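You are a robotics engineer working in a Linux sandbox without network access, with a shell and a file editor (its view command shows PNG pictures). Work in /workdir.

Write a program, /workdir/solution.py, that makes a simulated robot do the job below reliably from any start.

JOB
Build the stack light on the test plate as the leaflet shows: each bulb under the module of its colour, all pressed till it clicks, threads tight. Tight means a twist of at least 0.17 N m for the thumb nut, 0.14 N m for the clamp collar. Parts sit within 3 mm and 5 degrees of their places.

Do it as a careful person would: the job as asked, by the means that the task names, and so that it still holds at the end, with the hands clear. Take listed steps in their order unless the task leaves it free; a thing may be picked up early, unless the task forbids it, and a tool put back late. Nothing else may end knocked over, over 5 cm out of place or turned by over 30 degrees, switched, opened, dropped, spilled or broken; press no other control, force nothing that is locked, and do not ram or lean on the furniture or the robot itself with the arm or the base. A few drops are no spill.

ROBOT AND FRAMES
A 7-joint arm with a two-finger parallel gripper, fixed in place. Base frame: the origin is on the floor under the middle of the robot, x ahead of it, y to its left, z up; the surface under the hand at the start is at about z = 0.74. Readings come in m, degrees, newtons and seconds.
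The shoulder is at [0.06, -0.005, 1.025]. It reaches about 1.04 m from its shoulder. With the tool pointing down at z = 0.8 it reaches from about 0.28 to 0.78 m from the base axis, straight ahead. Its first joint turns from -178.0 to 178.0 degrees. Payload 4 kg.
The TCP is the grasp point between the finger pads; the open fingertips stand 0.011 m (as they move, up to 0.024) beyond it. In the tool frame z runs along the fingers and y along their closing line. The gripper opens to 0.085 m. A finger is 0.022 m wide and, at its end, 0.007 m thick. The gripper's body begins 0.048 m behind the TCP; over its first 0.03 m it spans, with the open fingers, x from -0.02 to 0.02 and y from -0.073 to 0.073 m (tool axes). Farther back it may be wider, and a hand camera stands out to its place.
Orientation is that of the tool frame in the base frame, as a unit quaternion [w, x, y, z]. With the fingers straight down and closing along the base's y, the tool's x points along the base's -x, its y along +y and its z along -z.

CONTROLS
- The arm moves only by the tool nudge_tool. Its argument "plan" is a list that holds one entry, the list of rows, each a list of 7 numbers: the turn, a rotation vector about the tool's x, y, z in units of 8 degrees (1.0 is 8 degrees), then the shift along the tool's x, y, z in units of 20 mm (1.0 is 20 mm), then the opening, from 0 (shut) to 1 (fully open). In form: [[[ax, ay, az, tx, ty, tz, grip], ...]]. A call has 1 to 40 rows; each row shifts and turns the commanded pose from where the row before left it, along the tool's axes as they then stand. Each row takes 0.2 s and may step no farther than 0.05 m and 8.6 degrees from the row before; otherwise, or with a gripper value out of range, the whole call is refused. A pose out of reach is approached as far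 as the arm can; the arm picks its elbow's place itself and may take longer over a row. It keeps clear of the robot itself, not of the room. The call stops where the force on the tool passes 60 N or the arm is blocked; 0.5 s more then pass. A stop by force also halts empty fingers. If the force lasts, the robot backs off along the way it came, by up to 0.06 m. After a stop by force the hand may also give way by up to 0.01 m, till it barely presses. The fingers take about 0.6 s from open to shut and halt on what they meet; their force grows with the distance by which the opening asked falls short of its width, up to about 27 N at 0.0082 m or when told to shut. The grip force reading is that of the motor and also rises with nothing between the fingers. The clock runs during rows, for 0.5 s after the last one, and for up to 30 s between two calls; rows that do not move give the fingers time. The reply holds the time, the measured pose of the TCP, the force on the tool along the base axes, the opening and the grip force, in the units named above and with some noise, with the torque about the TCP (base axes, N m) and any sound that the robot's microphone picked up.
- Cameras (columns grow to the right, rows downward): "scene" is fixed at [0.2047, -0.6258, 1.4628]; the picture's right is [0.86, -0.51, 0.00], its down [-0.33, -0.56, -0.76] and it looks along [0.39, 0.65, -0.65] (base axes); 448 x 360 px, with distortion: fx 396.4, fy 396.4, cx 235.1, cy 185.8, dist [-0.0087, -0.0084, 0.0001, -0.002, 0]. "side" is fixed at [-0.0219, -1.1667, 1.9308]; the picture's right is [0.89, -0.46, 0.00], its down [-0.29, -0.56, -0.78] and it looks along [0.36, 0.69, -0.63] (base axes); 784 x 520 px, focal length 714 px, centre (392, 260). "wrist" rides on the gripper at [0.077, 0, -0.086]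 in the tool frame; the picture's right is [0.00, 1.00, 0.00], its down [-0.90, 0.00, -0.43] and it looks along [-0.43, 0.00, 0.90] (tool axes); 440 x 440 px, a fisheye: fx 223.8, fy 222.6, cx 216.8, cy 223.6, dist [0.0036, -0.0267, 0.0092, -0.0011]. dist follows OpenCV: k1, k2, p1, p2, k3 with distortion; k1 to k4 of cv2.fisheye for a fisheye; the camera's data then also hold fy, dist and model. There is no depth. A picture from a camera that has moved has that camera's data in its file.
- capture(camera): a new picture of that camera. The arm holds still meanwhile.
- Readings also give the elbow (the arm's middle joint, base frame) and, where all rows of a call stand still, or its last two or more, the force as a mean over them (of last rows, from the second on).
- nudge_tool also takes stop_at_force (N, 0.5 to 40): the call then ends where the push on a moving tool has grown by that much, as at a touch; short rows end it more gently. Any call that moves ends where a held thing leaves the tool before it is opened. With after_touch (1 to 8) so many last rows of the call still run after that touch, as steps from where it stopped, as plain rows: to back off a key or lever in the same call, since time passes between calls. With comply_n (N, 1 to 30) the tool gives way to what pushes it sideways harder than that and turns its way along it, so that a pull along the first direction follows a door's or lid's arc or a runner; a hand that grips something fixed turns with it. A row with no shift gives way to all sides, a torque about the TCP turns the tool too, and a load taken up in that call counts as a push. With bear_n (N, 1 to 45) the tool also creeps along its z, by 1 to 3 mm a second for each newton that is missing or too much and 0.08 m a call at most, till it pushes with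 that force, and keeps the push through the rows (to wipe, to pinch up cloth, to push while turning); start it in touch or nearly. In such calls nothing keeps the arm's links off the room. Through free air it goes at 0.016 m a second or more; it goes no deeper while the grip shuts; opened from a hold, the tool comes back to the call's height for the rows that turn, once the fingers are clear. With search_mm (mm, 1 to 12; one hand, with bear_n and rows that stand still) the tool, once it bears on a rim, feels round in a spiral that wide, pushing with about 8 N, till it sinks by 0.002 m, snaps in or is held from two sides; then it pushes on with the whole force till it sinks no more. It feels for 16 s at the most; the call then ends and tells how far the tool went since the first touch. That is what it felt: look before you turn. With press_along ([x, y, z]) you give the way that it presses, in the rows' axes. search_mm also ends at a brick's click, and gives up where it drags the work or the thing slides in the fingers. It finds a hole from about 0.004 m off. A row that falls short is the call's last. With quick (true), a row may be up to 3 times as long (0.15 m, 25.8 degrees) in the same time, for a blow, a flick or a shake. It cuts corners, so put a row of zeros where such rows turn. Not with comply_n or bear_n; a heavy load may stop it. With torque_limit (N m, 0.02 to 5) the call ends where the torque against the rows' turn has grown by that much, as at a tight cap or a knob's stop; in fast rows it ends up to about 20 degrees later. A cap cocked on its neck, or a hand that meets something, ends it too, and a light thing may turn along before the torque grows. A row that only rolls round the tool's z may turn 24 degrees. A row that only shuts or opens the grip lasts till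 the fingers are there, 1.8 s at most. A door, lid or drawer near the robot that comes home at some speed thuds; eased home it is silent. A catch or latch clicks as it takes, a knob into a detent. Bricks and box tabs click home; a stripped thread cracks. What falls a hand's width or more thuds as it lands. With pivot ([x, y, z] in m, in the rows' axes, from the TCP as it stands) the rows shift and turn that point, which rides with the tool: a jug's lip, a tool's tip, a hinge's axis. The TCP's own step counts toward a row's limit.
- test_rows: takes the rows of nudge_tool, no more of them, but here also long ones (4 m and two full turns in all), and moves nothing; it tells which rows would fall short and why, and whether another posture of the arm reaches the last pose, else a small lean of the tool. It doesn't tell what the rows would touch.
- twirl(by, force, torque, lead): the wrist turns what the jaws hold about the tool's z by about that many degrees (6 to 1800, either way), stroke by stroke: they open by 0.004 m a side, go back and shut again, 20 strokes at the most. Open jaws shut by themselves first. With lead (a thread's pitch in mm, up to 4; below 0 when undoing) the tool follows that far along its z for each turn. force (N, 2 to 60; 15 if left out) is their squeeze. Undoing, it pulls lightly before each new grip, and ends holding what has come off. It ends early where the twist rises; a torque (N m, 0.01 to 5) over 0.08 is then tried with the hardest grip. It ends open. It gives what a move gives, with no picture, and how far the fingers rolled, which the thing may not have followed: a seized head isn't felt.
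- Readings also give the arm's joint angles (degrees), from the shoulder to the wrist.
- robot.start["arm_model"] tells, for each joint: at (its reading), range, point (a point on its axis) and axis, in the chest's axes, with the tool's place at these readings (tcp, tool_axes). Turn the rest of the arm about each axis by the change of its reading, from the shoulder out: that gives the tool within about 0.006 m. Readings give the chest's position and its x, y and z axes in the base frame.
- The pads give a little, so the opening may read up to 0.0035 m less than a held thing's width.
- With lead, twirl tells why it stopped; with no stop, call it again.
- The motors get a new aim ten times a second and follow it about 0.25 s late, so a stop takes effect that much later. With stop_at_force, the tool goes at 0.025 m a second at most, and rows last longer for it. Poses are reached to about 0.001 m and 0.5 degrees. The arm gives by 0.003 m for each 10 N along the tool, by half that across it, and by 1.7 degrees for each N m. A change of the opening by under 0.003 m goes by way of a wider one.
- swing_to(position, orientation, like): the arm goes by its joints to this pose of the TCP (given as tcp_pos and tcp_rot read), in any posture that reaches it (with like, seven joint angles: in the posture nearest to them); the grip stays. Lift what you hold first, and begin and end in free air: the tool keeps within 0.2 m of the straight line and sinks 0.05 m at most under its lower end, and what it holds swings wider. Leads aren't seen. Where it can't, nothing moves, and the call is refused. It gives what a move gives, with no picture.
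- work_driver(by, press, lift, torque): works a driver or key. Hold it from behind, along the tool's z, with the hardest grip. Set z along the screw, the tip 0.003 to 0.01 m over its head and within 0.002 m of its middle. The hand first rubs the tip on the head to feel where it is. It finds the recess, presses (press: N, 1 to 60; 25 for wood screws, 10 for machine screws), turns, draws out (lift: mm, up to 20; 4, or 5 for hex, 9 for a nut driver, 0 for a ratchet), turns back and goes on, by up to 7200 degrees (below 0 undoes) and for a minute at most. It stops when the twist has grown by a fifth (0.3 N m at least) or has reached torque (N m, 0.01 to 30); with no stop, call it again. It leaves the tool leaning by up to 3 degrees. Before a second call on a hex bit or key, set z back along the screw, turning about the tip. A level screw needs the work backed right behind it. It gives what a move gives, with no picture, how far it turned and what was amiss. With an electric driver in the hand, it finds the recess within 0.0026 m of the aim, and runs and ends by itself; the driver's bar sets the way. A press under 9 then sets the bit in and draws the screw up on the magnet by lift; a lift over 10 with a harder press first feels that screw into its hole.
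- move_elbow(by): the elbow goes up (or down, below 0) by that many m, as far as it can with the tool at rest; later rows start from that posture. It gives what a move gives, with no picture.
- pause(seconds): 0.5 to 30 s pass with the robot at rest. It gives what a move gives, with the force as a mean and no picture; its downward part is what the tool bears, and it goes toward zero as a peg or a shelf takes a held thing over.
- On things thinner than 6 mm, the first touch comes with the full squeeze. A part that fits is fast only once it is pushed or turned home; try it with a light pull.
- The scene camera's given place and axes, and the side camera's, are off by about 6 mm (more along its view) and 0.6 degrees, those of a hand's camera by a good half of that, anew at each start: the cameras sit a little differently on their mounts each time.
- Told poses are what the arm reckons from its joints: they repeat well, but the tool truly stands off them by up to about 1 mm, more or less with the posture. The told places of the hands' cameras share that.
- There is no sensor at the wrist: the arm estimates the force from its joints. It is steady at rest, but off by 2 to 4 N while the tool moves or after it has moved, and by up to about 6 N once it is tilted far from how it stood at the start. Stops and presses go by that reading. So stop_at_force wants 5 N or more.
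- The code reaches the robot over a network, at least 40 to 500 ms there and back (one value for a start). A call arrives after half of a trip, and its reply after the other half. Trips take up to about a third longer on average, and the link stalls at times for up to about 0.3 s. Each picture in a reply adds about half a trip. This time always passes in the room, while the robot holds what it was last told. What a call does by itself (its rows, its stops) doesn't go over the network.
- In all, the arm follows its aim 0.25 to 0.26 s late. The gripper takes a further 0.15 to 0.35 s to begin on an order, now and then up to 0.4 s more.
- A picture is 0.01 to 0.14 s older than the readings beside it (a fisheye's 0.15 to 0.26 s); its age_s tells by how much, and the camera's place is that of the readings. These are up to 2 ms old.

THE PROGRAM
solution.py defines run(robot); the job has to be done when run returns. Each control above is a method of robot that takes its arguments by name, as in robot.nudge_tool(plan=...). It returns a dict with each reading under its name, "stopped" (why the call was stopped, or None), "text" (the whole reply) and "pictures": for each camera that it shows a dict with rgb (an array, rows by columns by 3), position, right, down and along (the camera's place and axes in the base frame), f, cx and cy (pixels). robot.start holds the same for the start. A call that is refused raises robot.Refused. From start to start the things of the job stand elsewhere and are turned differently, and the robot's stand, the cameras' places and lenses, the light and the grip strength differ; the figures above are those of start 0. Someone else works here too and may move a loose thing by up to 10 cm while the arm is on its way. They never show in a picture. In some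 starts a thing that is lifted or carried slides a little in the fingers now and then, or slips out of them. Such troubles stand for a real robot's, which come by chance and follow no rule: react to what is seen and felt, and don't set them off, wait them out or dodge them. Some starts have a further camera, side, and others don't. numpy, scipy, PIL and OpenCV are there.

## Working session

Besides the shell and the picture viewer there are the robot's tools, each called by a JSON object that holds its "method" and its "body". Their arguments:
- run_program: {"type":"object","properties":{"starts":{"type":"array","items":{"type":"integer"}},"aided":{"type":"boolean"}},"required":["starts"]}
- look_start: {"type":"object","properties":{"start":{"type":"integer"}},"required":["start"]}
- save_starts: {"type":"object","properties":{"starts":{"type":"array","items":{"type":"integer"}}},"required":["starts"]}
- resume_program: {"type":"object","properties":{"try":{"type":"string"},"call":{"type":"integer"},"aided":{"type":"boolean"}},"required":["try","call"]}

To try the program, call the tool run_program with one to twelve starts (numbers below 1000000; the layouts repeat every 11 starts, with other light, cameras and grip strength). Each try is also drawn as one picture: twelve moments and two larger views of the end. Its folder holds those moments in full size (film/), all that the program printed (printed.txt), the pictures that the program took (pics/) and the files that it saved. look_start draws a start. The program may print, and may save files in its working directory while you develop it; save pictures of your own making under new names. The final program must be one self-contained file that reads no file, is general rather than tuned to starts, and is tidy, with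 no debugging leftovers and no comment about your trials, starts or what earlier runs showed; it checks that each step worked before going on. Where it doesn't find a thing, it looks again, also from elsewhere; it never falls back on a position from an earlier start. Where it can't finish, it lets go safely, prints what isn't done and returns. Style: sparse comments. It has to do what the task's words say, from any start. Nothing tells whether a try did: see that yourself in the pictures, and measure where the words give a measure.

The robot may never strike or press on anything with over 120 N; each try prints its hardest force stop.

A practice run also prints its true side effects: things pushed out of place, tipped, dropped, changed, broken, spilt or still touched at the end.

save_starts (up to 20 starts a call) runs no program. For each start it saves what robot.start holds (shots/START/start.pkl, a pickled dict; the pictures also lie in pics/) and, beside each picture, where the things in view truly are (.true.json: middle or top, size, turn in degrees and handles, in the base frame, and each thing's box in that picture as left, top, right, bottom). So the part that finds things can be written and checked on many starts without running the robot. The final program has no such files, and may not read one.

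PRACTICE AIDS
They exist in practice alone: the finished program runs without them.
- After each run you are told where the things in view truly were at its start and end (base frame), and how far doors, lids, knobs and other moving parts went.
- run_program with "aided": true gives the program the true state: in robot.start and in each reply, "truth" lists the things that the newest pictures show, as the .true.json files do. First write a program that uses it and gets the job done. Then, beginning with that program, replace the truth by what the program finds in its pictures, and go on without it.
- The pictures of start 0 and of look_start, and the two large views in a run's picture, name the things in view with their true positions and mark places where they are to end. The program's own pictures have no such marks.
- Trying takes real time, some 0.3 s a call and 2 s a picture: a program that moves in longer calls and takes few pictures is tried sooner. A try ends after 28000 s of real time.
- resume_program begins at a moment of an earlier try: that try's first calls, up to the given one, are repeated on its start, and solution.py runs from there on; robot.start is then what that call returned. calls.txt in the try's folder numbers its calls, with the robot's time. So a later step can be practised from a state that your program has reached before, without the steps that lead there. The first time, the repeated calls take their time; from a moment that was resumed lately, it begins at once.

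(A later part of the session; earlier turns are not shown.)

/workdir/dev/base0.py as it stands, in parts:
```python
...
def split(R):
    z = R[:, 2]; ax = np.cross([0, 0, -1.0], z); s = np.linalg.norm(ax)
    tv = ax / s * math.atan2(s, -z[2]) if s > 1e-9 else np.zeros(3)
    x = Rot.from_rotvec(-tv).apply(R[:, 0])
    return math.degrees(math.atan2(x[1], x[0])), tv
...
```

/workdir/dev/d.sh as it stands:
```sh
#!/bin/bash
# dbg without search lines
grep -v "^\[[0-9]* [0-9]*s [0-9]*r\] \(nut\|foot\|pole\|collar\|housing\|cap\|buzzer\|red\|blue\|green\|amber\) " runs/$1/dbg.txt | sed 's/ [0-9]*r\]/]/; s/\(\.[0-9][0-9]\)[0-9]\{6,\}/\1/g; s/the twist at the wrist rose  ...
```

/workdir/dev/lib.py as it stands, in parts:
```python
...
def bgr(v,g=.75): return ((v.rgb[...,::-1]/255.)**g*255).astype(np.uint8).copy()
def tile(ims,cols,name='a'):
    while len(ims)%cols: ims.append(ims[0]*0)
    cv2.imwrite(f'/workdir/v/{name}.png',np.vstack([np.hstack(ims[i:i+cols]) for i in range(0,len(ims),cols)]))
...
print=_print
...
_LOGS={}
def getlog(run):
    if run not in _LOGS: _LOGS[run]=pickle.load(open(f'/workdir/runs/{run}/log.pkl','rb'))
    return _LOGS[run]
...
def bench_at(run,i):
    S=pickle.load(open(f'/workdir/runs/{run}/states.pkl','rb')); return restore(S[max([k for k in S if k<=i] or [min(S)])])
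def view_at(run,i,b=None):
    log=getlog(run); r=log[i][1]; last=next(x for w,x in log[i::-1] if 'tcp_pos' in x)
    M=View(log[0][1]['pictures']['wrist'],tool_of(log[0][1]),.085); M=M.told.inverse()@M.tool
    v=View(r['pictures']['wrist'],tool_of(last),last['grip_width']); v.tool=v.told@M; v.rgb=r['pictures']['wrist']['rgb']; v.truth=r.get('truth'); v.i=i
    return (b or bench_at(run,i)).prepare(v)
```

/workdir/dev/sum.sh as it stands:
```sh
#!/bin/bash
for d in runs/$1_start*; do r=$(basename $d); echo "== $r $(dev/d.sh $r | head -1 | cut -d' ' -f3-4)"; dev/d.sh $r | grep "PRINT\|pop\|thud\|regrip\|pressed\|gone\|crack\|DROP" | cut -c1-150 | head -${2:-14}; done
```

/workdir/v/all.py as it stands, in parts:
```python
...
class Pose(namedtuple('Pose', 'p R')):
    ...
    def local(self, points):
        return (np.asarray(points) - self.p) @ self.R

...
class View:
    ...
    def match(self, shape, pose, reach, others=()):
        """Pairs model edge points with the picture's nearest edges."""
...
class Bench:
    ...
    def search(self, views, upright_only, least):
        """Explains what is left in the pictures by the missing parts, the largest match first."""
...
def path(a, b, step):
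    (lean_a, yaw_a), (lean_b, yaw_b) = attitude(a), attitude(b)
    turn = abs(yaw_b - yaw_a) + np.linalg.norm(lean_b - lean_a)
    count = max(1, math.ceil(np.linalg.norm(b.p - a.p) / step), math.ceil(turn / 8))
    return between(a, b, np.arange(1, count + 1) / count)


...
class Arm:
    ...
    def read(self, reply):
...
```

```bash
cd /workdir; cat src/e_plan.py src/z_dbg.py; dev/sum.sh 016
```

```text
# ---------------------------------------------------------------- planning

FLOOR = 0.062
MARGIN = 0.01
STEEP = (50, -40)
Grip = namedtuple('Grip', 'part tool gate opening')


def quarter_turns(pose):
    """0 for a part that stands upright, 1 for one on its side, 2 for one upside down."""
    return round(angle(pose.axis, UP) / 90)


def upright_tilt(hold):
    """The tool's tilt at which a part held like this stands upright."""
    return math.degrees(math.atan2(hold.axis[0], -hold.axis[2]))


def twist_of(tool):
    return attitude(tool)[1] - bearing(tool.p)


def lowest(tool, balls):
    return (tool(balls[:, :3])[:, 2] - balls[:, 3]).min() - TABLE


def loaded(part, hold):
    return np.vstack([hand_balls(part.fit.width), part_balls(part.shape, hold)])


def grip_pose(part, pose, yaw, tilt, lift=0.0):
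    """The tool's pose with the part between the pads. Steep grips leave room to set it down turned by a quarter."""
    fit, axes = part.fit, tool_axes(yaw, tilt)
    dip, span = PAD * abs(math.sin(math.radians(tilt))), PAD * math.cos(math.radians(tilt))
    past_axis = min(fit.width / 2 - 0.002, PAD)
    if quarter_turns(pose) == 1:
        along = max(0.0025, fit.waist - 0.0125) + span if tilt in STEEP else fit.waist
        tips = pose(UP * along) + UP * (dip - past_axis)
    else:
        upright = quarter_turns(pose) == 0
        height = fit.tip if upright else max(0.0025, part.shape.height - fit.waist - 0.0125)
        ahead = past_axis - span if tilt in STEEP else 0.004 * min(abs(tilt) / 20, 1)
        tips = pose(UP * part.shape.height * (not upright)) + UP * (height + lift + dip) + rot_z(yaw)[:, 0] * ahead * np.sign(tilt)
    return Pose(tips - axes[:, 2] * fingertip(fit.width), axes)


class Planner:
    """Chooses grips, places and routes that the arm can reach and that keep clear of everything."""

    def __init__(self, bench):
        self.bench = bench

    def gate(self, tool, balls, without=(), least=0.0):
        """The lowest pose above this one from which the hand can travel."""
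        for rise in max(least, FLOOR - lowest(tool, balls)) + np.arange(0, 0.13, 0.008):
            if not reachable(tool.raised(rise)):
                break
            if self.bench.room([tool.raised(rise)], balls, without) > MARGIN + 0.003:
                return tool.raised(rise)
        return None

    def shaft(self, tool, gate, opening, without):
        """The least gap round the open hand on its way between a pose and the gate above it."""
        if gate is None or not reachable(tool) or lowest(tool, hand_balls(opening)) < 0.0015:
            return -1.0
        return self.bench.room([tool] + path(tool, gate, 0.012), hand_balls(opening), without, 0.01)

    def grips(self, part, pose, steep=False):
        """Grips on the part at a pose, the best first."""
        ahead = bearing(pose.p)
        if quarter_turns(pose) == 1:
            yaws = [heading(pose.axis), heading(-pose.axis)]
            ways = zip(yaws[::-1], STEEP) if steep else None
        else:
            yaws, ways = ahead + np.arange(-135, 136, 15), None
        ways = ways or [(yaw, tilt) for yaw in yaws for tilt in (STEEP if steep else (0, 8, 15, 22, 28, -10, -20))]
        lifts = (0.0, 0.004) if quarter_turns(pose) == 0 and part.fit.tip > 0.01 else (0.0,)
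        queue = [(abs(tilt) / 12 + abs(wrap(yaw - ahead)) / 120 + lift / 0.005 + (0.016 - spare) / 0.012, yaw, tilt, lift, spare, None)
                 for yaw, tilt in ways if abs(wrap(yaw - ahead)) < 140 for lift in lifts for spare in (0.016, 0.008)]
        heapq.heapify(queue)
        while queue:
            cost, yaw, tilt, lift, spare, grip = heapq.heappop(queue)
            if grip:
                yield grip
                continue
            tool, opening = grip_pose(part, pose, yaw, tilt, lift), part.fit.width + spare
            if not reachable(tool) or self.bench.room([tool], hand_balls(opening), [part], 0.003) < 0.0025:
                continue
            top = max(hull[:, 2].max() for hull in hulls(part.shape, pose)) - TABLE
            gate = self.gate(tool, hand_balls(opening), [part], top + 0.016 - lowest(tool, hand_balls(opening)))
            room = self.shaft(tool, gate, opening, [part])
            if room >= 0.0025 and self.gate(tool, loaded(part, tool.inverse() @ pose), [part]):
                heapq.heappush(queue, (cost + (0.01 - room) / 0.004, yaw, tilt, lift, spare, Grip(part, tool, gate, opening)))

    def seats(self, part, hold):
        """Ways to bring a part that is held like this onto its seat, the handiest first."""
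        if part.thread and abs(upright_tilt(hold)) > 3:
            return
        seat, opening = self.bench.seat(part), part.fit.width + 0.012
        tools = [Pose(seat.p, rot_z(turn) @ seat.R) @ hold.inverse() for turn in range(0, 360, 15 if part.shape.round else 180)]
        if part.thread and self.bench.room(tools, hand_balls(part.fit.width + 0.009), [part], 0.003) < 0.0015:
            return
        for tool in sorted(tools, key=lambda t: abs(twist_of(t))):
            if abs(twist_of(tool)) < 140 and reachable(tool):
                gate = self.gate(tool, loaded(part, hold), [part], part.fit.entry + 0.013)
                if self.shaft(tool, gate, opening, [part]) >= 0.0015:
                    yield Grip(part, tool, gate, opening)

    def useful_grip(self, part, pose):
        """A grip that seats the part if it stands upright, or else one that turns it toward upright."""
        if quarter_turns(pose):
            return next(self.grips(part, pose, steep=True), None)
        return next((g for g in self.grips(part, pose) if any(self.seats(part, g.tool.inverse() @ pose))), None)

    def next_grip(self, part):
        """The grip to take next toward seating the part, and whether it is the one that seats it."""
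        seat = self.bench.seat(part)
        holds = [grip_pose(part, seat, bearing(seat.p), tilt).inverse() @ seat for tilt in (0, 15)]
        crowded = seat.p
        if any(any(self.seats(part, hold)) for hold in holds):
            if grip := self.useful_grip(part, part.pose):
                return grip, quarter_turns(part.pose) == 0
            if grip := next(self.grips(part, part.pose), None):
                return grip, False
            crowded = part.middle
        gaps = {p: np.linalg.norm((p.middle - crowded)[:2]) - p.shape.radius for p in self.bench.loose() if p is not part}
        for other in sorted(gaps, key=gaps.get):
            if gaps[other] < 0.1 and (grip := next(self.grips(other, other.pose), None)):
                return grip, False
        part.lose(part.middle)
        raise Setback(f'there is no way to grip the {part.name}')

    def free_spots(self, part, near):
        pose, half = self.bench.table
        spots = pose(grid(np.arange(-half[0], half[0], 0.025), np.arange(-half[1], half[1], 0.025), [0.01]))
        reach = np.linalg.norm((spots - SHOULDER)[:, :2], axis=1)
        spots = spots[(reach > 0.36) & (reach < 0.64) & (self.bench.inset(spots) > 0.05 + part.shape.radius)
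                      & (np.linalg.norm(spots - self.bench.plate.p, axis=1) > 0.12)]
        room = np.min([shape.distance(at.local(spots)) for shape, at in self.bench.things([part])], 0) - part.shape.radius
        order = np.argsort(np.linalg.norm((spots - near)[:, :2], axis=1) - 4 * np.minimum(room, 0.06))
        return spots[order][room[order] > 0.02]

    def resting_places(self, part, hold, near):
        """Ways to set a held part down on the table, as nearly upright as the grip allows."""
        up, opening = upright_tilt(hold), part.fit.width + 0.012
        tilt = min((t for t in up + np.arange(-180, 181, 90) if -48 < t < 58), key=lambda t: abs(t - up))
        for spot in self.free_spots(part, near)[:60]:
            for twist in (0, -45, 45, -90, 90, -120, 120):
                tool = Pose(np.zeros(3), tool_axes(bearing(spot) + twist, tilt))
                middle = (tool @ hold)(UP * part.shape.height / 2)
                tool = tool.shifted(np.append((spot - middle)[:2], -lowest(tool, part_balls(part.shape, hold))))
                if reachable(tool) and self.bench.room([tool], loaded(part, hold), [part]) > 0.008:
                    gate = self.gate(tool, loaded(part, hold), [part])
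                    if self.shaft(tool, gate, opening, [part]) > 0.005:
                        yield Grip(part, tool, gate, opening)

    def viewpoint(self, spot, height, balls):
        """A pose with the camera over a spot of the table, or as near to that as the hand can go."""
        for shift in sorted(grid([0, -0.05, -0.1, 0.05], [0, -0.08, 0.08], [0, 0.05, 0.1]), key=np.linalg.norm):
            eye = np.array([spot[0], spot[1], TABLE + height]) + shift
            axes = tool_axes(bearing(eye) / 2, 20 if np.linalg.norm((eye - SHOULDER)[:2]) > 0.56 else 10)
            tool = Pose(eye - axes @ CAMERA, axes)
            if reachable(tool) and self.bench.room([tool], balls) > 0.025:
                return tool
        return None

    def route(self, start, goal, balls):
        """Poses that lead from one gate to another, by way of two others at the most."""
        margin = min(MARGIN, self.bench.room([start, goal], balls) - 0.002)
        floor = min(FLOOR, lowest(start, balls), lowest(goal, balls)) - 0.006

        def free(tools):
            return (all(reachable(tool, 0.01) and lowest(tool, balls) > floor for tool in tools)
                    and self.bench.room(tools, balls, most=margin) >= margin)

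        def share(point):
            return np.linalg.norm(point - start.p) / (np.linalg.norm(point - start.p) + np.linalg.norm(point - goal.p) + 1e-9)

        if free(path(start, goal, 0.015)):
            return [goal]
        points = [*grid(np.arange(0.3, 0.85, 0.07), np.arange(-0.5, 0.55, 0.08), TABLE + np.arange(0.12, 0.45, 0.06)),
                  *[end.p + UP * rise for end in (start, goal) for rise in (0.03, 0.06, 0.1, 0.16, 0.24)]]
        points.sort(key=lambda p: np.linalg.norm(p - start.p) + np.linalg.norm(p - goal.p))
        firsts, lasts = [], []
        for point in points[:250]:
            via = Pose(point, between(start, goal, [share(point)])[0].R)
            if not free([via]):
                continue
            first, last = free(path(start, via, 0.015)), free(path(via, goal, 0.015))
            if first and last:
                return [via, goal]
            if first or last:
                for other in (lasts if first else firsts)[:4]:
                    if free(path(via, other, 0.015)):
                        return [via, other, goal] if first else [other, via, goal]
                (firsts if first else lasts).append(via)
        raise Setback('there is no free way for the hand')


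import pickle, time, traceback
np.set_printoptions(suppress=True, linewidth=200)
DEBUG = {'log': [], 'lines': [], 't0': time.time(), 'states': {}}


def LOG(*a):
    last = next((r['time_s'] for w, r in DEBUG['log'][::-1] if 'time_s' in r), 0)
    DEBUG['lines'].append(f"[{len(DEBUG['log']) - 1} {last:.0f}s {time.time() - DEBUG['t0']:.0f}r] " + ' '.join(map(str, a)))


def plain(builder):
    b = builder.bench
    T = lambda x: None if x is None else tuple(x)
    return dict(plate=T(b.plate), rack=T(b.rack), leaflet=T(b.leaflet), table=b.table and (T(b.table[0]), b.table[1]), tint=b.tint, mount=b.mount,
                parts=[(T(p.pose), p.state) for p in b.parts], opening=builder.arm.opening)


def MARK(builder, part):
    LOG('=====', part.name)
    DEBUG['states'][len(DEBUG['log']) - 1] = plain(builder)


class Spy:
    def __init__(self, robot):
        self._r, self.start, self.Refused = robot, robot.start, robot.Refused
        DEBUG['log'].append(('start', robot.start))

    def __getattr__(self, name):
        def f(**kw):
            r = getattr(self._r, name)(**kw)
            DEBUG['log'].append((name + ' ' + str({k: (len(v[0]) if k == 'plan' else v) for k, v in kw.items()}), r))
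            return r
        return f


_run, _print = run, print


def print(*a):
    LOG('PRINT', *a)
    _print(*a)


def run(robot):
    try:
        _run(Spy(robot))
    except Exception:
        print(traceback.format_exc())
    _print('real %.0f calls %d' % (time.time() - DEBUG['t0'], len(DEBUG['log'])))
    open('dbg.txt', 'w').write('\n'.join(DEBUG['lines']) + '\n')
    pickle.dump(DEBUG['log'], open('log.pkl', 'wb'))
    pickle.dump(DEBUG['states'], open('states.pkl', 'wb'))
== 016_start23 survey 16
[362 1083s] PRINT the stack light is built
== 016_start24 survey 16
[337 1036s] PRINT the stack light is built
== 016_start25 survey 16
[329 1217s] PRINT the stack light is built
== 016_start26 survey 16
[189 815s] PRINT the housing slid in the fingers; trying again
[203 838s] PRINT the housing slipped out of the fingers; trying again
[383 1113s] PRINT the stack light is built
== 016_start27 survey 16
[319 972s] PRINT the stack light is built
== 016_start28 survey 16
[313 1023s] PRINT the cap slid in the fingers; trying again
[336 1064s] PRINT the stack light is built
== 016_start29 survey 16
[318 1081s] PRINT the stack light is built
== 016_start30 survey 16
[55 141s] PRINT the nut slipped out of the fingers; trying again
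[142 898s] PRINT the pole slid in the fingers; trying again
[157 926s] PRINT the pole slipped out of the fingers; trying again
[257 1228s] PRINT the housing slipped out of the fingers; trying again
[304 1312s] PRINT the blue bulb slid in the fingers; trying again
[465 1601s] PRINT not done: the nut is not screwed tight
== 016_start31 survey 16
[324 1010s] PRINT the stack light is built
== 016_start32 survey 16
[52 118s] PRINT the nut slipped out of the fingers; trying again
[213 1088s] PRINT the blue module slipped out of the fingers; trying again
[252 1141s] gone green module [0.631 0.486 0.761] -1.31
[252 1141s] PRINT the green module has been moved; trying again
[370 1322s] PRINT not done: the nut is not screwed tight
== 016_start33 survey 16
[60 207s] PRINT the foot does not go onto its seat; trying again
[91 267s] PRINT the nut slipped out of the fingers; trying again
[97 274s] gone amber bulb [ 0.506 -0.063 0.755] -0.59
[237 994s] PRINT the blue module slid in the fingers; trying again
[407 1334s] PRINT the cap slid in the fingers; trying again
[430 1382s] PRINT the stack light is built
== 016_start37 survey 16
[56 139s] PRINT the nut slid in the fingers; trying again
[102 392s] PRINT the nut slipped out of the fingers; trying again
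[161 489s] PRINT stopped: the nut was not found
[163 493s] PRINT not done: the nut is not fitted; the pole is not fitted; the collar is not fitted; the housing is not fitted; the blue bulb is not fi
```

```bash
cd /workdir; dev/d.sh 016_start30 | head -70 | cut -c1-160; echo; dev/d.sh 016_start32 | head -60 | cut -c1-160
```

```text
[28 59s] survey 16 mount [-1.8 -0. 1.5 -0.1 -3.6 -4. ] plate [ 0.5582 -0.1297 0.74 ] 89.87 0.25
[28 59s] ===== foot
[28 59s] grip foot True 0 0
[31 96s] sight foot [ 0. -0.4 0. ] 0.6 0.97
[33 99s] sight foot [-0.1 -0.2 0. ] 0.52 0.97
[35 102s] hold [ 0.1 0.6 15.2] 0.63 0.0273
[38 108s] in hand [-0.2 0.13 -0. ] 0.54 0.0273
[40 115s] gap 0.1 [ 0.1 -0.3]
[43 119s] shows foot 0.96 0.58
[43 119s] ===== nut
[43 119s] grip nut True -45 0
[47 125s] sight nut [-0.1 -0.1 0. ] 0.79 0.99
[49 129s] sight nut [-0.1 0.4 0. ] 0.85 0.94
[52 133s] hold [ 0.6 0.6 18.5] 0.87 0.0236
[55 141s] PRINT the nut slipped out of the fingers; trying again
[61 148s] grip nut True -45 0
[63 153s] sight nut [ 0.7 -1.9 0. ] 0.53 0.99
[65 157s] sight nut [ 0.9 -1.1 0. ] 0.31 0.90
[68 160s] hold [ 0. 0.5 18.6] 0.29 0.0236
[71 165s] in hand [-0.62 0. 0. ] 0.32 0.0236
[73 171s] gap -3.7 [ 1.2 -1.2]
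[74 234s] twirl 910.0 2.53 16.2 0.0363
[77 302s] twirl 910.0 5.06 20.5 0.0229
[80 343s] twirl the grip shut on nothing 370.0 6.08 20.3 0.0139
[83 409s] twirl 910.0 8.61 15.5 0.0353
[86 476s] twirl 910.0 11.14 15.3 0.0357
[89 544s] twirl 910.0 13.67 15.8 0.0357
[92 612s] twirl 910.0 16.19 15.5 0.0353
[95 626s] twirl 120.0 16.53 15.3 0.0357
[98 638s] twirl 120.0 16.86 15.6 0.0357
[102 644s] shows nut 0.96 0.49
[102 644s] ===== nut
[102 644s] grip nut True 0 0
[105 649s] sight nut [-0.2 -0.3 0. ] 0.79 0.99
[107 654s] sight nut [-0.4 0.2 0. ] 0.82 0.96
[110 657s] hold [-0.5 0.4 19.3] 0.81 0.0239
[113 663s] in hand [-0.01 0.28 -0. ] 0.56 0.0239
[115 669s] gap 0.4 [ 0.1 -0.6]
[116 732s] twirl 930.0 2.58 18.3 0.0353
[119 800s] twirl 930.0 5.17 15.9 0.0353
[122 835s] twirl TIGHT 300.0 6.0 13.7 0.0353
[125 858s] twirl 120.0 6.33 14.7 0.0357
[128 876s] twirl TIGHT 2.0 6.34 13.9 0.0357
[132 881s] shows nut 0.97 0.84
[132 881s] ===== pole
[132 881s] grip pole True 0 8
[134 885s] sight pole [0.2 0.6 0. ] 0.68 0.98
[136 889s] sight pole [-0.3 -0.1 0. ] 0.7 0.96
[139 893s] hold [-4.7 -0.2 35.4] 0.4 0.018
[142 898s] in hand [1.34 0.27 0.18] 0.55 0.018
[142 898s] PRINT the pole slid in the fingers; trying again
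[146 909s] put down True [-0.4 -0.1 -0.2]
[148 912s] grip pole True 0 0
[150 914s] sight pole [0.9 0.2 0. ] 0.7 0.41
[152 918s] sight pole [-0.4 -0.1 0. ] 0.72 0.25
[155 921s] hold [-0.2 0.4 34.6] 0.47 0.0177
[157 926s] PRINT the pole slipped out of the fingers; trying again
[163 933s] grip pole False 4 0
[165 937s] sight pole [-0.1 -0.9 0. ] 0.56 0.69
[167 941s] sight pole [-0.5 0.5 0. ] 0.54 0.65
[170 945s] hold [ 0.6 -0.7 16.8] 0.42 0.0177
[174 956s] put down True [-0. -0.1 0.2]
[175 958s] grip pole False 132 -40
[178 967s] sight pole [ 1.1 -0.6 0. ] 0.41 0.74
[180 971s] sight pole [ 0.8 -0.3 0. ] 0.66 0.90
[183 975s] hold [ 2.7 0.4 21.8] 0.58 0.0177
[187 991s] put down True [-0. -0. -0.9]
[188 992s] grip pole True 0 0
[192 1000s] sight pole [-0.1 0. 0. ] 0.66 0.38
[194 1004s] sight pole [-0.5 -0.2 0. ] 0.64 0.24

[27 49s] survey 16 mount [-2.5 -0.4 -6.8 -6.2 1.5 -1. ] plate [0.6079 0.1706 0.74 ] 89.73 0.265
[27 49s] ===== foot
[27 49s] grip foot True 0 0
[30 85s] sight foot [-4. -2.2 0. ] 0.62 0.96
[32 88s] sight foot [-0.1 -0.3 0. ] 0.58 0.96
[35 91s] hold [ 0. 0.5 17. ] 0.61 0.0281
[38 96s] in hand [-0.11 0.02 0. ] 0.62 0.0281
[40 102s] gap -0.3 [1.3 0.3]
[43 105s] shows foot 1.0 0.62
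[43 105s] ===== nut
[43 105s] grip nut True 0 0
[46 108s] sight nut [-0.2 -0.4 0. ] 0.8 0.98
[48 112s] sight nut [ 0. -0.4 0. ] 0.84 0.93
[50 114s] hold [-0.1 0.7 19. ] 0.83 0.0239
[52 118s] PRINT the nut slipped out of the fingers; trying again
[58 124s] grip nut True 0 0
[60 126s] sight nut [1.6 0.4 0. ] 0.53 0.97
[62 130s] sight nut [ 1. -0.1 0. ] 0.37 0.86
[65 133s] hold [-0.4 0.6 19.4] 0.29 0.0239
[68 136s] in hand [-0.73 -0.15 -0. ] 0.42 0.0239
[70 142s] gap 1.4 [ 1.6 -0.8]
[71 204s] twirl 910.0 2.53 15.7 0.0367
[74 270s] twirl 910.0 5.06 19.0 0.022
[77 337s] twirl 910.0 7.58 15.6 0.0356
[80 404s] twirl 910.0 10.11 14.6 0.036
[83 470s] twirl 910.0 12.64 13.4 0.0356
[86 537s] twirl 910.0 15.17 12.9 0.0364
[89 604s] twirl 910.0 17.69 14.6 0.0367
[92 617s] twirl 120.0 18.03 14.1 0.0356
[95 629s] twirl 120.0 18.36 14.0 0.0356
[99 634s] shows nut 0.96 0.57
[99 634s] ===== nut
[99 634s] grip nut True 0 0
[102 638s] sight nut [-0.3 0.1 0. ] 0.75 0.99
[104 641s] sight nut [-0.4 -0.6 0. ] 0.77 0.95
[107 644s] hold [-0.8 0.5 18.9] 0.74 0.0236
[110 648s] in hand [0.02 0.21 0. ] 0.72 0.0236
[112 654s] gap 0.4 [ 0.8 -0.1]
[113 715s] twirl 910.0 2.53 18.4 0.0356
[116 782s] twirl 910.0 5.06 14.9 0.0364
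[119 828s] twirl TIGHT 371.0 6.09 14.7 0.0364
[122 839s] twirl 120.0 6.42 14.1 0.0367
[125 851s] twirl 120.0 6.75 14.9 0.0367
[129 856s] shows nut 0.98 0.87
[129 856s] ===== pole
[129 856s] grip pole True 0 0
[132 862s] sight pole [-0.3 0.1 0. ] 0.71 0.93
[134 865s] sight pole [-0.7 -0.3 0. ] 0.66 0.61
[137 868s] hold [-0.6 0.7 34.8] 0.59 0.018
[140 873s] in hand [-0.1 -0.22 -0. ] 0.73 0.018
[140 873s] stack foot [ 0.77 -0.02 0. ] 0.6 0.99
[142 879s] heard snap
[142 879s] gap 0.1 [ 0.8 -0.7]
[145 882s] shows pole 0.34 0.72
[145 882s] ===== collar
[145 882s] grip collar True 0 0
[148 886s] sight collar [-0.2 0.3 0. ] 0.87 0.97
[150 889s] sight collar [-0.4 -0.4 0. ] 0.82 0.96
[152 891s] hold [ 0.3 0.5 17.8] 0.92 0.038
[155 895s] in hand [ 0.17 -0.02 -0. ] 0.88 0.038
```

```bash
cd /workdir; cat dev/lib.py dev/u2.py dev/mk.py; dev/d.sh 016_start37 | head -60 | cut -c1-160
```

```text
import sys,pickle,glob,time
src=''.join(open(f).read() for f in sorted(glob.glob('/workdir/src/*.py')))
exec(compile(src,'/workdir/v/all.py','exec')); open('/workdir/v/all.py','w').write(src)
np.set_printoptions(suppress=True,linewidth=200,precision=4)
RUNS=['007_start0','006_start1','006_start2','006_start3','006_start4']+[f'007_start{i}' for i in (5,6,7,8,9,10,12)]
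ORDER=['foot','nut','nut','pole','collar','housing','blue bulb','blue module','green bulb','green module','amber bulb','amber module','red bulb','red module','buzzer','cap']
def tool_of(rep):
    q=rep['tcp_rot']; return Pose(np.array(rep['tcp_pos'],float),Rotation.from_quat([q[1],q[2],q[3],q[0]]).as_matrix())
def load(run,lo=0,hi=9999):
    log=pickle.load(open(f'/workdir/runs/{run}/log.pkl','rb')); out=[]; last=None
    for i,(w,r) in enumerate(log):
        if 'tcp_pos' in r: last=r
        if 'wrist' in r.get('pictures',{}) and lo<=i<=hi:
            v=View(r['pictures']['wrist'],tool_of(last),last['grip_width']); v.rep=last; v.truth=r.get('truth'); v.i=i; v.rgb=r['pictures']['wrist']['rgb']; out.append(v)
    return out
def full_truth(V): return max((v.truth for v in V[:9]),key=len)
def true_pose(n,t):
    if t['tilt']>45: return None
    return standing(t['centre'][:2],0.004 if n=='pole' else 0,t['yaw'] if n=='foot' else 0)
PAL=np.array([[0,0,0],[150,200,230],[80,120,150],[60,60,60],[140,140,140],[255,255,255],[255,0,0],[0,200,0],[0,170,255],[0,0,255]],np.uint8)
def bgr(v,g=.75): return ((v.rgb[...,::-1]/255.)**g*255).astype(np.uint8).copy()
def tile(ims,cols,name='a'):
    while len(ims)%cols: ims.append(ims[0]*0)
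    cv2.imwrite(f'/workdir/v/{name}.png',np.vstack([np.hstack(ims[i:i+cols]) for i in range(0,len(ims),cols)]))
def crop(v,shape,pose,size=330,text='',draw=True,more=()):
    c=pose(UP*shape.height/2); uv=v.project(c); h=np.abs(v.project(pose(np.vstack([s.hull() for s in shape.solids])))-uv).max()*1.2+4; s=size/(2*h)
    im=cv2.warpAffine(bgr(v,.7),np.array([[s,0,size/2-s*uv[0]],[0,s,size/2-s*uv[1]]]),(size,size),flags=cv2.INTER_CUBIC)
    if draw:
        for sh,po,col in [(shape,pose,(255,0,255))]+[(a,b,(255,255,0)) for a,b in more]:
            for p in (v.project(po(v.outline(sh,po)[0]))-uv)*s+size/2: cv2.circle(im,(int(round(p[0])),int(round(p[1]))),1,col,-1)
    cv2.putText(im,text,(3,14),0,.45,(255,255,255),1); return im
print=_print
def LOG(*a): print(*a)
_LOGS={}
def getlog(run):
    if run not in _LOGS: _LOGS[run]=pickle.load(open(f'/workdir/runs/{run}/log.pkl','rb'))
    return _LOGS[run]
def restore(d,b=None):
    b=b or Bench(); P=lambda x: None if x is None else Pose(*x)
    b.plate,b.rack,b.leaflet=P(d['plate']),P(d['rack']),P(d['leaflet']); b.table=(P(d['table'][0]),d['table'][1]); b.tint,b.mount=d['tint'],d['mount']
    for p,(x,s) in zip(b.parts,d['parts']): p.pose,p.state=P(x),s
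    return b
def bench_at(run,i):
    S=pickle.load(open(f'/workdir/runs/{run}/states.pkl','rb')); return restore(S[max([k for k in S if k<=i] or [min(S)])])
def view_at(run,i,b=None):
    log=getlog(run); r=log[i][1]; last=next(x for w,x in log[i::-1] if 'tcp_pos' in x)
    M=View(log[0][1]['pictures']['wrist'],tool_of(log[0][1]),.085); M=M.told.inverse()@M.tool
    v=View(r['pictures']['wrist'],tool_of(last),last['grip_width']); v.tool=v.told@M; v.rgb=r['pictures']['wrist']['rgb']; v.truth=r.get('truth'); v.i=i
    return (b or bench_at(run,i)).prepare(v)
exec(open('dev/lib.py').read())
run=sys.argv[1]; log=getlog(run)
for i in range(int(sys.argv[2]),int(sys.argv[3])+1):
    w,r=log[i]
    if 'tcp_pos' in r:
        last=r; print(i,w[:75],r['time_s'],r['tcp_pos'],r['force'],r['grip_width'],r.get('heard') or '',r.get('fingers rolled') or '',(r['stopped'] or '')[:90])
    elif r.get('truth'):
        last=next(x for w,x in log[i::-1] if 'tcp_pos' in x); t=tool_of(last)
        o=sorted(r['truth'],key=lambda o:np.linalg.norm(np.array(o['centre'])-t([0,0,.02])))
        o=[x for x in o if len(sys.argv)<5 or sys.argv[4] in x['name']][:1]
        print(i,'   capture',[(x['name'],x['centre'],x['tilt'],(t.local(x['centre'])*1000).round(1).tolist()) for x in o])
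"""mk.py RUN CALL [script]: solution.py that resumes from a MARK state (the last one at or before CALL)."""
import sys,pickle,glob,base64
run,call=sys.argv[1],int(sys.argv[2])
S=pickle.load(open(f'/workdir/runs/{run}/states.pkl','rb')); k=max(k for k in S if k<=call)
src=''.join(open(f).read() for f in sorted(glob.glob('/workdir/src/*.py')))
body=open(sys.argv[3]).read() if len(sys.argv)>3 else '''
def script(B, robot):
    B.survey = lambda: None
    B.build()
    B.withdraw()
    print('doubts', B.doubts)
'''
src+=f'''

import base64
STATE = pickle.loads(base64.b64decode({base64.b64encode(pickle.dumps(S[k]))!r}))
{body}

def _run(robot):
    r = robot.pause(seconds=0.5); r['pictures'] = robot.capture(camera='wrist')['pictures']; robot.start = r
    B = Builder(robot); b, d = B.bench, STATE; P = lambda x: None if x is None else Pose(*x)
    b.plate, b.rack, b.leaflet = P(d['plate']), P(d['rack']), P(d['leaflet']); b.table = (P(d['table'][0]), d['table'][1]); b.tint, b.mount = d['tint'], d['mount']
    for p, (x, s) in zip(b.parts, d['parts']): p.pose, p.state = P(x), s
    B.arm.opening = d['opening']
    script(B, robot)
'''
open('/workdir/solution.py','w').write(src); print('state at',k)
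[28 60s] survey 16 mount [ 2.3 -1.7 3.2 -11.8 8.1 2.9] plate [0.5571 0.0201 0.74 ] 90.01 0.276
[28 60s] ===== foot
[28 60s] grip foot True 0 0
[31 97s] sight foot [ 0.1 -0.1 0. ] 0.67 1.0
[33 101s] sight foot [-0.1 -0. 0. ] 0.68 0.96
[36 105s] hold [-0.6 0.4 15.1] 0.64 0.0269
[40 111s] in hand [-0.04 -0.06 0. ] 0.55 0.0269
[42 118s] gap 0.1 [ 0.5 -1.1]
[45 122s] shows foot 0.99 0.6
[45 122s] ===== nut
[45 122s] grip nut True 0 0
[48 126s] sight nut [0.2 0.1 0. ] 0.71 0.99
[50 130s] sight nut [-0.3 -0.1 0. ] 0.73 0.95
[52 133s] hold [-0.2 0.8 18.4] 0.66 0.0235
[56 139s] in hand [ 1.96 0.04 -0. ] 0.54 0.0231
[56 139s] PRINT the nut slid in the fingers; trying again
[59 148s] put down True [0.4 1. 2.3]
[61 151s] grip nut True 0 0
[63 153s] sight nut [0.9 2. 0. ] 0.72 0.99
[65 157s] sight nut [-0.8 -0.3 0. ] 0.75 0.94
[68 161s] hold [-0.1 0.5 18.1] 0.65 0.0231
[71 166s] in hand [0.24 0.25 0. ] 0.63 0.0231
[73 172s] gap 0.3 [-0.2 -0.7]
[74 234s] twirl 930.0 2.58 17.8 0.0354
[77 302s] twirl 930.0 5.17 18.1 0.0354
[80 337s] twirl TIGHT 301.0 6.0 15.7 0.0354
[83 350s] twirl 120.0 6.34 14.4 0.0364
[86 363s] twirl 120.0 6.67 15.5 0.0364
[90 369s] shows nut 0.97 0.8
[90 369s] ===== nut
[90 369s] grip nut True 0 0
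[92 372s] sight nut [-0.3 -0.4 0. ] 0.71 0.98
[94 377s] sight nut [-0.1 -0.3 0. ] 0.87 0.94
[96 379s] hold [-0.2 0.4 19.3] 0.73 0.0235
[99 384s] in hand [0.41 0.41 0. ] 0.61 0.0235
[102 392s] PRINT the nut slipped out of the fingers; trying again
[161 489s] PRINT stopped: the nut was not found
[163 493s] PRINT not done: the nut is not fitted; the pole is not fitted; the collar is not fitted; the housing is not fitted; the blue bulb is not fitted; the 
```

```bash
cd /workdir; python dev/u2.py 016_start30 50 102 nut | cut -c1-220; echo; python dev/u2.py 016_start32 48 76 nut | cut -c1-220; echo;  python dev/u2.py 016_start37 94 110 nut | cut -c1-220
```

```text
50 nudge_tool {'plan': 3, 'stop_at_force': 6} 131.3 [0.6269, -0.2275, 0.7678] [1.0, -0.2, 0.0] 0.0403   
51 nudge_tool {'plan': 2} 133.0 [0.6269, -0.2275, 0.7675] [1.0, -0.2, 0.4] 0.0236   
52    capture [('thumb nut', [0.627, -0.228, 0.747], 0, [0.5, 0.2, 20.5])]
53 nudge_tool {'plan': 6} 135.6 [0.627, -0.2273, 0.8302] [1.5, -0.6, -0.8] 0.0236   
54 nudge_tool {'plan': 8} 138.5 [0.5571, -0.1827, 0.8289] [0.9, -0.7, 0.0] 0.0   stopped in row 8: the held thing left the tool; the commanded pose is now the measured one
55 pause {'seconds': 1.5} 140.8 [0.5571, -0.1827, 0.8289] [0.9, -0.8, -0.1] 0.0   
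56 nudge_tool {'plan': 6} 142.8 [0.4385, -0.2366, 0.8822] [1.4, 0.2, 0.3] 0.0849   
57    capture [('thumb nut', [0.545, -0.247, 0.747], 180, [79.9, -18.1, 151.7])]
58 nudge_tool {'plan': 6} 145.4 [0.4361, -0.1055, 0.8814] [1.6, -0.3, 1.7] 0.0849   
59    capture [('thumb nut', [0.545, -0.247, 0.747], 180, [99.3, 127.6, 154.3])]
60 nudge_tool {'plan': 5} 147.7 [0.5274, -0.1741, 0.8822] [0.5, 0.5, 1.4] 0.0849   
61    capture [('thumb nut', [0.545, -0.247, 0.747], 180, [5.6, 69.0, 138.2])]
62 nudge_tool {'plan': 11} 152.6 [0.5462, -0.2469, 0.8244] [0.1, 0.2, 1.3] 0.0391   
63    capture [('thumb nut', [0.545, -0.247, 0.747], 180, [-0.2, 1.3, 77.4])]
64 nudge_tool {'plan': 14, 'stop_at_force': 6} 156.8 [0.5457, -0.2497, 0.7687] [1.5, -0.8, 0.2] 0.0391   
65    capture [('thumb nut', [0.545, -0.247, 0.747], 180, [-2.8, -0.0, 21.7])]
66 nudge_tool {'plan': 3, 'stop_at_force': 6} 158.7 [0.546, -0.2498, 0.7674] [0.8, -1.0, 0.6] 0.0391   
67 nudge_tool {'plan': 2} 160.3 [0.5461, -0.2498, 0.7676] [0.4, -1.0, 0.6] 0.0236   
68    capture [('thumb nut', [0.545, -0.247, 0.747], 180, [-3.1, 0.3, 20.6])]
69 nudge_tool {'plan': 6} 162.9 [0.547, -0.2499, 0.8292] [0.8, -0.6, 0.1] 0.0236   
70 nudge_tool {'plan': 8} 165.3 [0.5579, -0.1828, 0.8292] [0.8, -0.9, 1.0] 0.0236   
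71    capture [('thumb nut', [0.555, -0.181, 0.808], 180, [-3.4, -0.2, 21.2])]
72 nudge_tool {'plan': 10, 'stop_at_force': 6} 168.8 [0.559, -0.1841, 0.7909] [1.4, -1.6, 1.1] 0.0236   
73 nudge_tool {'plan': 8, 'bear_n': 7, 'press_along': [-0.007880967593245287,  171.2 [0.5594, -0.1847, 0.7834] [4.0, -1.7, 1.6] 0.0236   
74 twirl {'lead': 0.8, 'by': 1800, 'torque': 0.2} 233.5 [0.5574, -0.1825, 0.7838] [1.3, -0.2, 0.1] 0.0363  910.0 
75 nudge_tool {'plan': 9} 236.5 [0.557, -0.1826, 0.7841] [0.4, 0.4, 0.2] 0.0325   
76 nudge_tool {'plan': 8, 'stop_at_force': 6} 238.9 [0.5586, -0.1841, 0.785] [1.4, -0.6, 0.8] 0.0325   
77 twirl {'lead': 0.8, 'by': 1800, 'torque': 0.2} 301.5 [0.5575, -0.1847, 0.7881] [-0.2, -0.7, 0.4] 0.0229  910.0 
78 nudge_tool {'plan': 9} 304.4 [0.5573, -0.1852, 0.7879] [0.2, 1.0, 1.3] 0.0329   
79 nudge_tool {'plan': 8, 'stop_at_force': 6} 306.8 [0.5583, -0.183, 0.7834] [1.2, 0.3, 0.8] 0.0329   
80 twirl {'lead': 0.8, 'by': 1800, 'torque': 0.2} 342.8 [0.5588, -0.1844, 0.7879] [2.4, -1.2, 0.3] 0.0139  370.0 the grip shut on nothing
81 nudge_tool {'plan': 2} 344.0 [0.5588, -0.1843, 0.7879] [2.3, -1.0, -0.6] 0.0329   
82 nudge_tool {'plan': 4, 'stop_at_force': 6} 345.6 [0.5584, -0.1837, 0.782] [2.2, -0.8, 0.6] 0.0329   
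83 twirl {'lead': 0.8, 'by': 1800, 'torque': 0.2} 408.8 [0.5583, -0.184, 0.7831] [0.9, -0.2, 0.9] 0.0353  910.0 
84 nudge_tool {'plan': 9} 411.8 [0.5583, -0.1842, 0.7831] [0.1, -0.4, 0.8] 0.0325   
85 nudge_tool {'plan': 8, 'stop_at_force': 6} 414.2 [0.5582, -0.1842, 0.7824] [1.5, 0.1, 2.1] 0.0325   
86 twirl {'lead': 0.8, 'by': 1800, 'torque': 0.2} 476.4 [0.5585, -0.1839, 0.7829] [0.8, 0.2, -0.2] 0.0357  910.0 
87 nudge_tool {'plan': 9} 479.4 [0.558, -0.1841, 0.7827] [1.5, -0.1, 0.7] 0.0329   
88 nudge_tool {'plan': 8, 'stop_at_force': 6} 481.9 [0.5581, -0.1838, 0.7822] [0.7, -0.2, 0.1] 0.0329   
89 twirl {'lead': 0.8, 'by': 1800, 'torque': 0.2} 544.1 [0.5578, -0.1844, 0.7834] [1.2, -0.4, 0.4] 0.0357  910.0 
90 nudge_tool {'plan': 9} 547.2 [0.5572, -0.1849, 0.7827] [0.6, 0.8, 0.6] 0.0325   
91 nudge_tool {'plan': 8, 'stop_at_force': 6} 549.6 [0.5581, -0.1838, 0.7826] [0.1, 0.2, 0.3] 0.0325   
92 twirl {'lead': 0.8, 'by': 1800, 'torque': 0.2} 612.3 [0.558, -0.1852, 0.7831] [0.7, 0.3, 0.4] 0.0353  910.0 
93 nudge_tool {'plan': 9} 615.3 [0.5577, -0.1848, 0.783] [1.6, 0.2, -0.4] 0.0325   
94 nudge_tool {'plan': 8, 'stop_at_force': 6} 617.7 [0.5584, -0.1844, 0.7824] [1.4, 0.7, 0.5] 0.0325   
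95 twirl {'lead': 0.8, 'by': 120, 'force': 60, 'torque': 0.4} 626.0 [0.5589, -0.184, 0.7829] [0.9, 1.0, 0.6] 0.0357  120.0 
96 nudge_tool {'plan': 6} 628.3 [0.5588, -0.1844, 0.7825] [1.2, -0.2, 0.4] 0.0325   
97 nudge_tool {'plan': 5, 'stop_at_force': 6} 630.1 [0.5581, -0.1826, 0.7828] [-0.1, 0.1, 0.4] 0.0325   
98 twirl {'lead': 0.8, 'by': 120, 'force': 60, 'torque': 0.4} 638.5 [0.5584, -0.1835, 0.7832] [1.2, 1.2, -0.9] 0.0357  120.0 
99 nudge_tool {'plan': 7} 641.0 [0.5585, -0.183, 0.7832] [0.1, -0.9, 0.3] 0.0325   
100 nudge_tool {'plan': 4, 'stop_at_force': 6} 642.5 [0.5579, -0.184, 0.7824] [1.6, 0.5, 0.0] 0.0325   
101 nudge_tool {'plan': 5} 644.4 [0.5582, -0.1838, 0.8253] [1.3, 1.1, -0.3] 0.0325   
102    capture [('thumb nut', [0.558, -0.183, 0.761], 180, [-1.0, -0.9, 64.3])]

48    capture [('thumb nut', [0.501, 0.179, 0.747], 0, [-0.1, -0.4, 20.8])]
49 nudge_tool {'plan': 2} 113.8 [0.5015, 0.1787, 0.768] [0.8, 0.2, -1.1] 0.0239   
50    capture [('thumb nut', [0.501, 0.179, 0.747], 0, [-0.2, -0.4, 21.0])]
51 nudge_tool {'plan': 6} 116.0 [0.5017, 0.1797, 0.8309] [-0.7, -0.3, -2.0] 0.0   stopped in row 6: the held thing left the tool; the commanded pose is now the measured one
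52 pause {'seconds': 1.5} 118.1 [0.5017, 0.1796, 0.8309] [-1.1, 0.1, -1.9] 0.0   
53 nudge_tool {'plan': 6} 119.9 [0.3812, 0.1016, 0.8815] [-1.6, -0.6, 0.2] 0.0851   
54    capture [('thumb nut', [0.496, 0.195, 0.747], 180, [101.3, -76.4, 154.6])]
55 nudge_tool {'plan': 6} 121.8 [0.3841, 0.2312, 0.8816] [0.1, 0.5, -0.8] 0.0848   
56    capture [('thumb nut', [0.496, 0.195, 0.747], 180, [72.0, 67.0, 149.3])]
57 nudge_tool {'plan': 5} 123.6 [0.4731, 0.1677, 0.8824] [-2.0, 0.0, -2.0] 0.0851   
58    capture [('thumb nut', [0.496, 0.195, 0.747], 180, [3.5, -22.9, 138.1])]
59 nudge_tool {'plan': 5} 126.3 [0.4951, 0.1945, 0.8248] [0.5, 1.7, -1.2] 0.04   
60    capture [('thumb nut', [0.496, 0.195, 0.747], 180, [1.4, -0.2, 77.8])]
61 nudge_tool {'plan': 14, 'stop_at_force': 6} 129.9 [0.4976, 0.1959, 0.7683] [-1.7, -0.1, 0.3] 0.04   
62    capture [('thumb nut', [0.496, 0.195, 0.747], 180, [-1.8, 0.1, 21.3])]
63 nudge_tool {'plan': 3, 'stop_at_force': 6} 131.4 [0.4984, 0.1954, 0.7686] [-1.9, 0.0, -0.8] 0.04   
64 nudge_tool {'plan': 2} 132.7 [0.4988, 0.1961, 0.7684] [-1.2, -0.9, 1.4] 0.0239   
65    capture [('thumb nut', [0.496, 0.195, 0.747], 180, [-2.9, -0.2, 21.4])]
66 nudge_tool {'plan': 6} 134.7 [0.4987, 0.1955, 0.83] [-0.4, -1.4, -0.9] 0.0239   
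67 nudge_tool {'plan': 6} 136.5 [0.6076, 0.1171, 0.831] [0.8, -0.7, -1.7] 0.0239   
68    capture [('thumb nut', [0.604, 0.116, 0.81], 179, [-3.8, 0.6, 21.0])]
69 nudge_tool {'plan': 10, 'stop_at_force': 6} 139.5 [0.6094, 0.1167, 0.7918] [-0.7, 0.5, -0.8] 0.0239   
70 nudge_tool {'plan': 8, 'bear_n': 7, 'press_along': [0.008763449836097696, - 141.7 [0.6101, 0.1167, 0.7893] [-3.5, -1.8, 7.2] 0.0239   
71 twirl {'lead': 0.8, 'by': 1800, 'torque': 0.2} 203.6 [0.6076, 0.117, 0.7841] [-0.3, 0.8, -0.9] 0.0367  910.0 
72 nudge_tool {'plan': 10} 206.6 [0.6079, 0.117, 0.7837] [-0.2, 0.1, 0.0] 0.0328   
73 nudge_tool {'plan': 6, 'stop_at_force': 6} 208.4 [0.607, 0.1165, 0.7852] [0.0, -0.6, -1.8] 0.0328   
74 twirl {'lead': 0.8, 'by': 1800, 'torque': 0.2} 269.9 [0.6076, 0.1161, 0.7874] [-0.5, 0.4, -1.0] 0.022  910.0 
75 nudge_tool {'plan': 10} 272.9 [0.6074, 0.1157, 0.787] [-0.6, 1.4, -1.6] 0.032   
76 nudge_tool {'plan': 5, 'stop_at_force': 6} 274.5 [0.6079, 0.1169, 0.7834] [-1.1, 0.3, -0.1] 0.032   

94    capture [('thumb nut', [0.601, 0.202, 0.747], 0, [0.9, -0.9, 21.3])]
95 nudge_tool {'plan': 2} 379.2 [0.6006, 0.2008, 0.7683] [-1.7, 0.7, 0.2] 0.0235   
96    capture [('thumb nut', [0.601, 0.202, 0.747], 1, [0.8, -0.9, 21.3])]
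97 nudge_tool {'plan': 6} 381.9 [0.6005, 0.2008, 0.8293] [-1.3, 3.3, 1.4] 0.0235   
98 nudge_tool {'plan': 6} 383.9 [0.5568, 0.0738, 0.8309] [-1.0, 1.5, 2.2] 0.0235   
99    capture [('thumb nut', [0.558, 0.075, 0.81], 1, [1.2, -1.2, 20.9])]
100 nudge_tool {'plan': 10, 'stop_at_force': 6} 387.3 [0.5574, 0.0739, 0.798] [-0.9, 2.7, 4.1] 0.0   stopped in row 9: the force on the tool changed by as much as was asked; the commanded pos
101 nudge_tool {'plan': 10, 'bear_n': 7, 'press_along': [0.003908226677147274,  390.2 [0.5575, 0.0739, 0.798] [-1.9, 2.2, 7.9] 0.0   
102 pause {'seconds': 1.5} 392.5 [0.5576, 0.0739, 0.798] [-1.9, 1.8, 7.7] 0.0   
103 nudge_tool {'plan': 4} 394.1 [0.5578, 0.0741, 0.8244] [-0.6, 4.4, 1.6] 0.0   
104 nudge_tool {'plan': 3} 395.6 [0.5575, 0.074, 0.8266] [-0.3, 2.2, 1.5] 0.0   
105 nudge_tool {'plan': 6} 397.7 [0.4364, 0.003, 0.8818] [-1.2, 0.4, 2.3] 0.0853   
106    capture [('thumb nut', [0.558, -0.034, 0.761], 0, [99.1, 37.6, 139.7])]
107 nudge_tool {'plan': 6} 400.4 [0.438, 0.1343, 0.8825] [-0.9, 1.7, 0.4] 0.0853   
108    capture [('thumb nut', [0.558, 0.074, 0.767], 0, [87.6, 78.0, 132.8])]
109 nudge_tool {'plan': 5} 402.8 [0.5264, 0.0693, 0.8811] [-1.6, 1.4, 1.6] 0.0853   
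110    capture [('thumb nut', [0.558, 0.074, 0.767], 0, [11.3, -2.2, 117.9])]
```

```bash
cd /workdir; cat > dev/u5.py <<'E'
exec(open('dev/lib.py').read())
import os,re
for d in sorted(glob.glob('runs/*_start*')):
    run=os.path.basename(d)
    if not os.path.exists(d+'/dbg.txt') or (len(sys.argv)>1 and not any(run.startswith(a) for a in sys.argv[1:])): continue
    L=open(d+'/dbg.txt').read().split('\n')
    ev=[(int(re.match(r'\[(\d+)',l).group(1)),re.search(r'the (.*) slipped out',l).group(1)) for l in L if 'slipped out' in l]
    if not ev: continue
    log=getlog(run)
    for i,n in ev:
        j=i
        while log[j][1].get('grip_width',0)<0.005 or 'tcp_pos' not in log[j][1]: j-=1
        k=j+1
        while 'tcp_pos' not in log[k][1]: k+=1
        t=np.array(log[k][1]['tcp_pos']); key=n.split()[-1]
        seen=None
        for w,r in log[i:i+14]:
            c=[x for x in r.get('truth') or [] if all(s in x['name'] for s in n.split())] if 'tcp_pos' not in r else []
            if c: seen=min(c,key=lambda x:np.linalg.norm(np.array(x['centre'])-t))
        b=bench_at(run,i)
        print(run,i,n,'tcp',t,'rel plate',b.plate.local(t).round(3),log[k][0][:34],'|',seen and (seen['centre'],seen['tilt'],b.plate.local(seen['centre']).round(3)))
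    _LOGS.clear()
E
python dev/u5.py 2>&1 | cut -c1-230
```

```text
016_start26 203 housing tcp [0.5296 0.0199 0.879 ] rel plate [-0.     0.03   0.139] nudge_tool {'plan': 8} | ([0.456, -0.098, 0.761], 0, array([-0.119,  0.103,  0.021]))
016_start30 55 nut tcp [ 0.5571 -0.1827  0.8289] rel plate [-0.053  0.001  0.089] nudge_tool {'plan': 8} | ([0.545, -0.247, 0.747], 180, array([-0.117,  0.013,  0.007]))
016_start30 157 pole tcp [ 0.4465 -0.0826  0.866 ] rel plate [0.047 0.112 0.126] nudge_tool {'plan': 6} | ([0.405, -0.077, 0.749], 90, array([0.052, 0.153, 0.009]))
016_start30 257 housing tcp [ 0.4306 -0.2103  0.8372] rel plate [-0.081  0.127  0.097] nudge_tool {'plan': 6} | ([0.409, -0.249, 0.765], 90, array([-0.12 ,  0.149,  0.025]))
016_start32 52 nut tcp [0.5017 0.1797 0.8309] rel plate [0.009 0.106 0.091] nudge_tool {'plan': 6} | ([0.496, 0.195, 0.747], 180, array([0.024, 0.112, 0.007]))
016_start32 213 blue module tcp [0.4857 0.293  0.837 ] rel plate [0.122 0.123 0.097] nudge_tool {'plan': 6} | None
016_start33 91 nut tcp [0.5574 0.0164 0.8305] rel plate [-0.054 -0.     0.091] nudge_tool {'plan': 6} | ([0.521, -0.042, 0.747], 1, array([-0.112,  0.036,  0.007]))
016_start37 102 nut tcp [0.5574 0.0739 0.798 ] rel plate [ 0.054 -0.     0.058] nudge_tool {'plan': 10, 'stop_at_f | ([0.558, 0.074, 0.767], 0, array([ 0.054, -0.001,  0.027]))
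```

```bash
cd /workdir; ls runs/016_start30 runs/016_start30/film | head -40; python - <<'E'
exec(open('dev/lib.py').read())
ims=[bgr(view_at('016_start30',i)) for i in (57,61,63,65)]+[bgr(view_at('016_start37',i)) for i in (108,110)]
tile(ims,3)
E
```

```text
runs/016_start30:
calls.txt
dbg.txt
film
film.png
log.pkl
pics
printed.txt
solution.py
states.pkl

runs/016_start30/film:
00_0s.png
01_28s.png
02_54s.png
03_108s.png
04_139s.png
05_234s.png
06_409s.png
07_645s.png
08_907s.png
09_1145s.png
10_1341s.png
11_1601s.png
```

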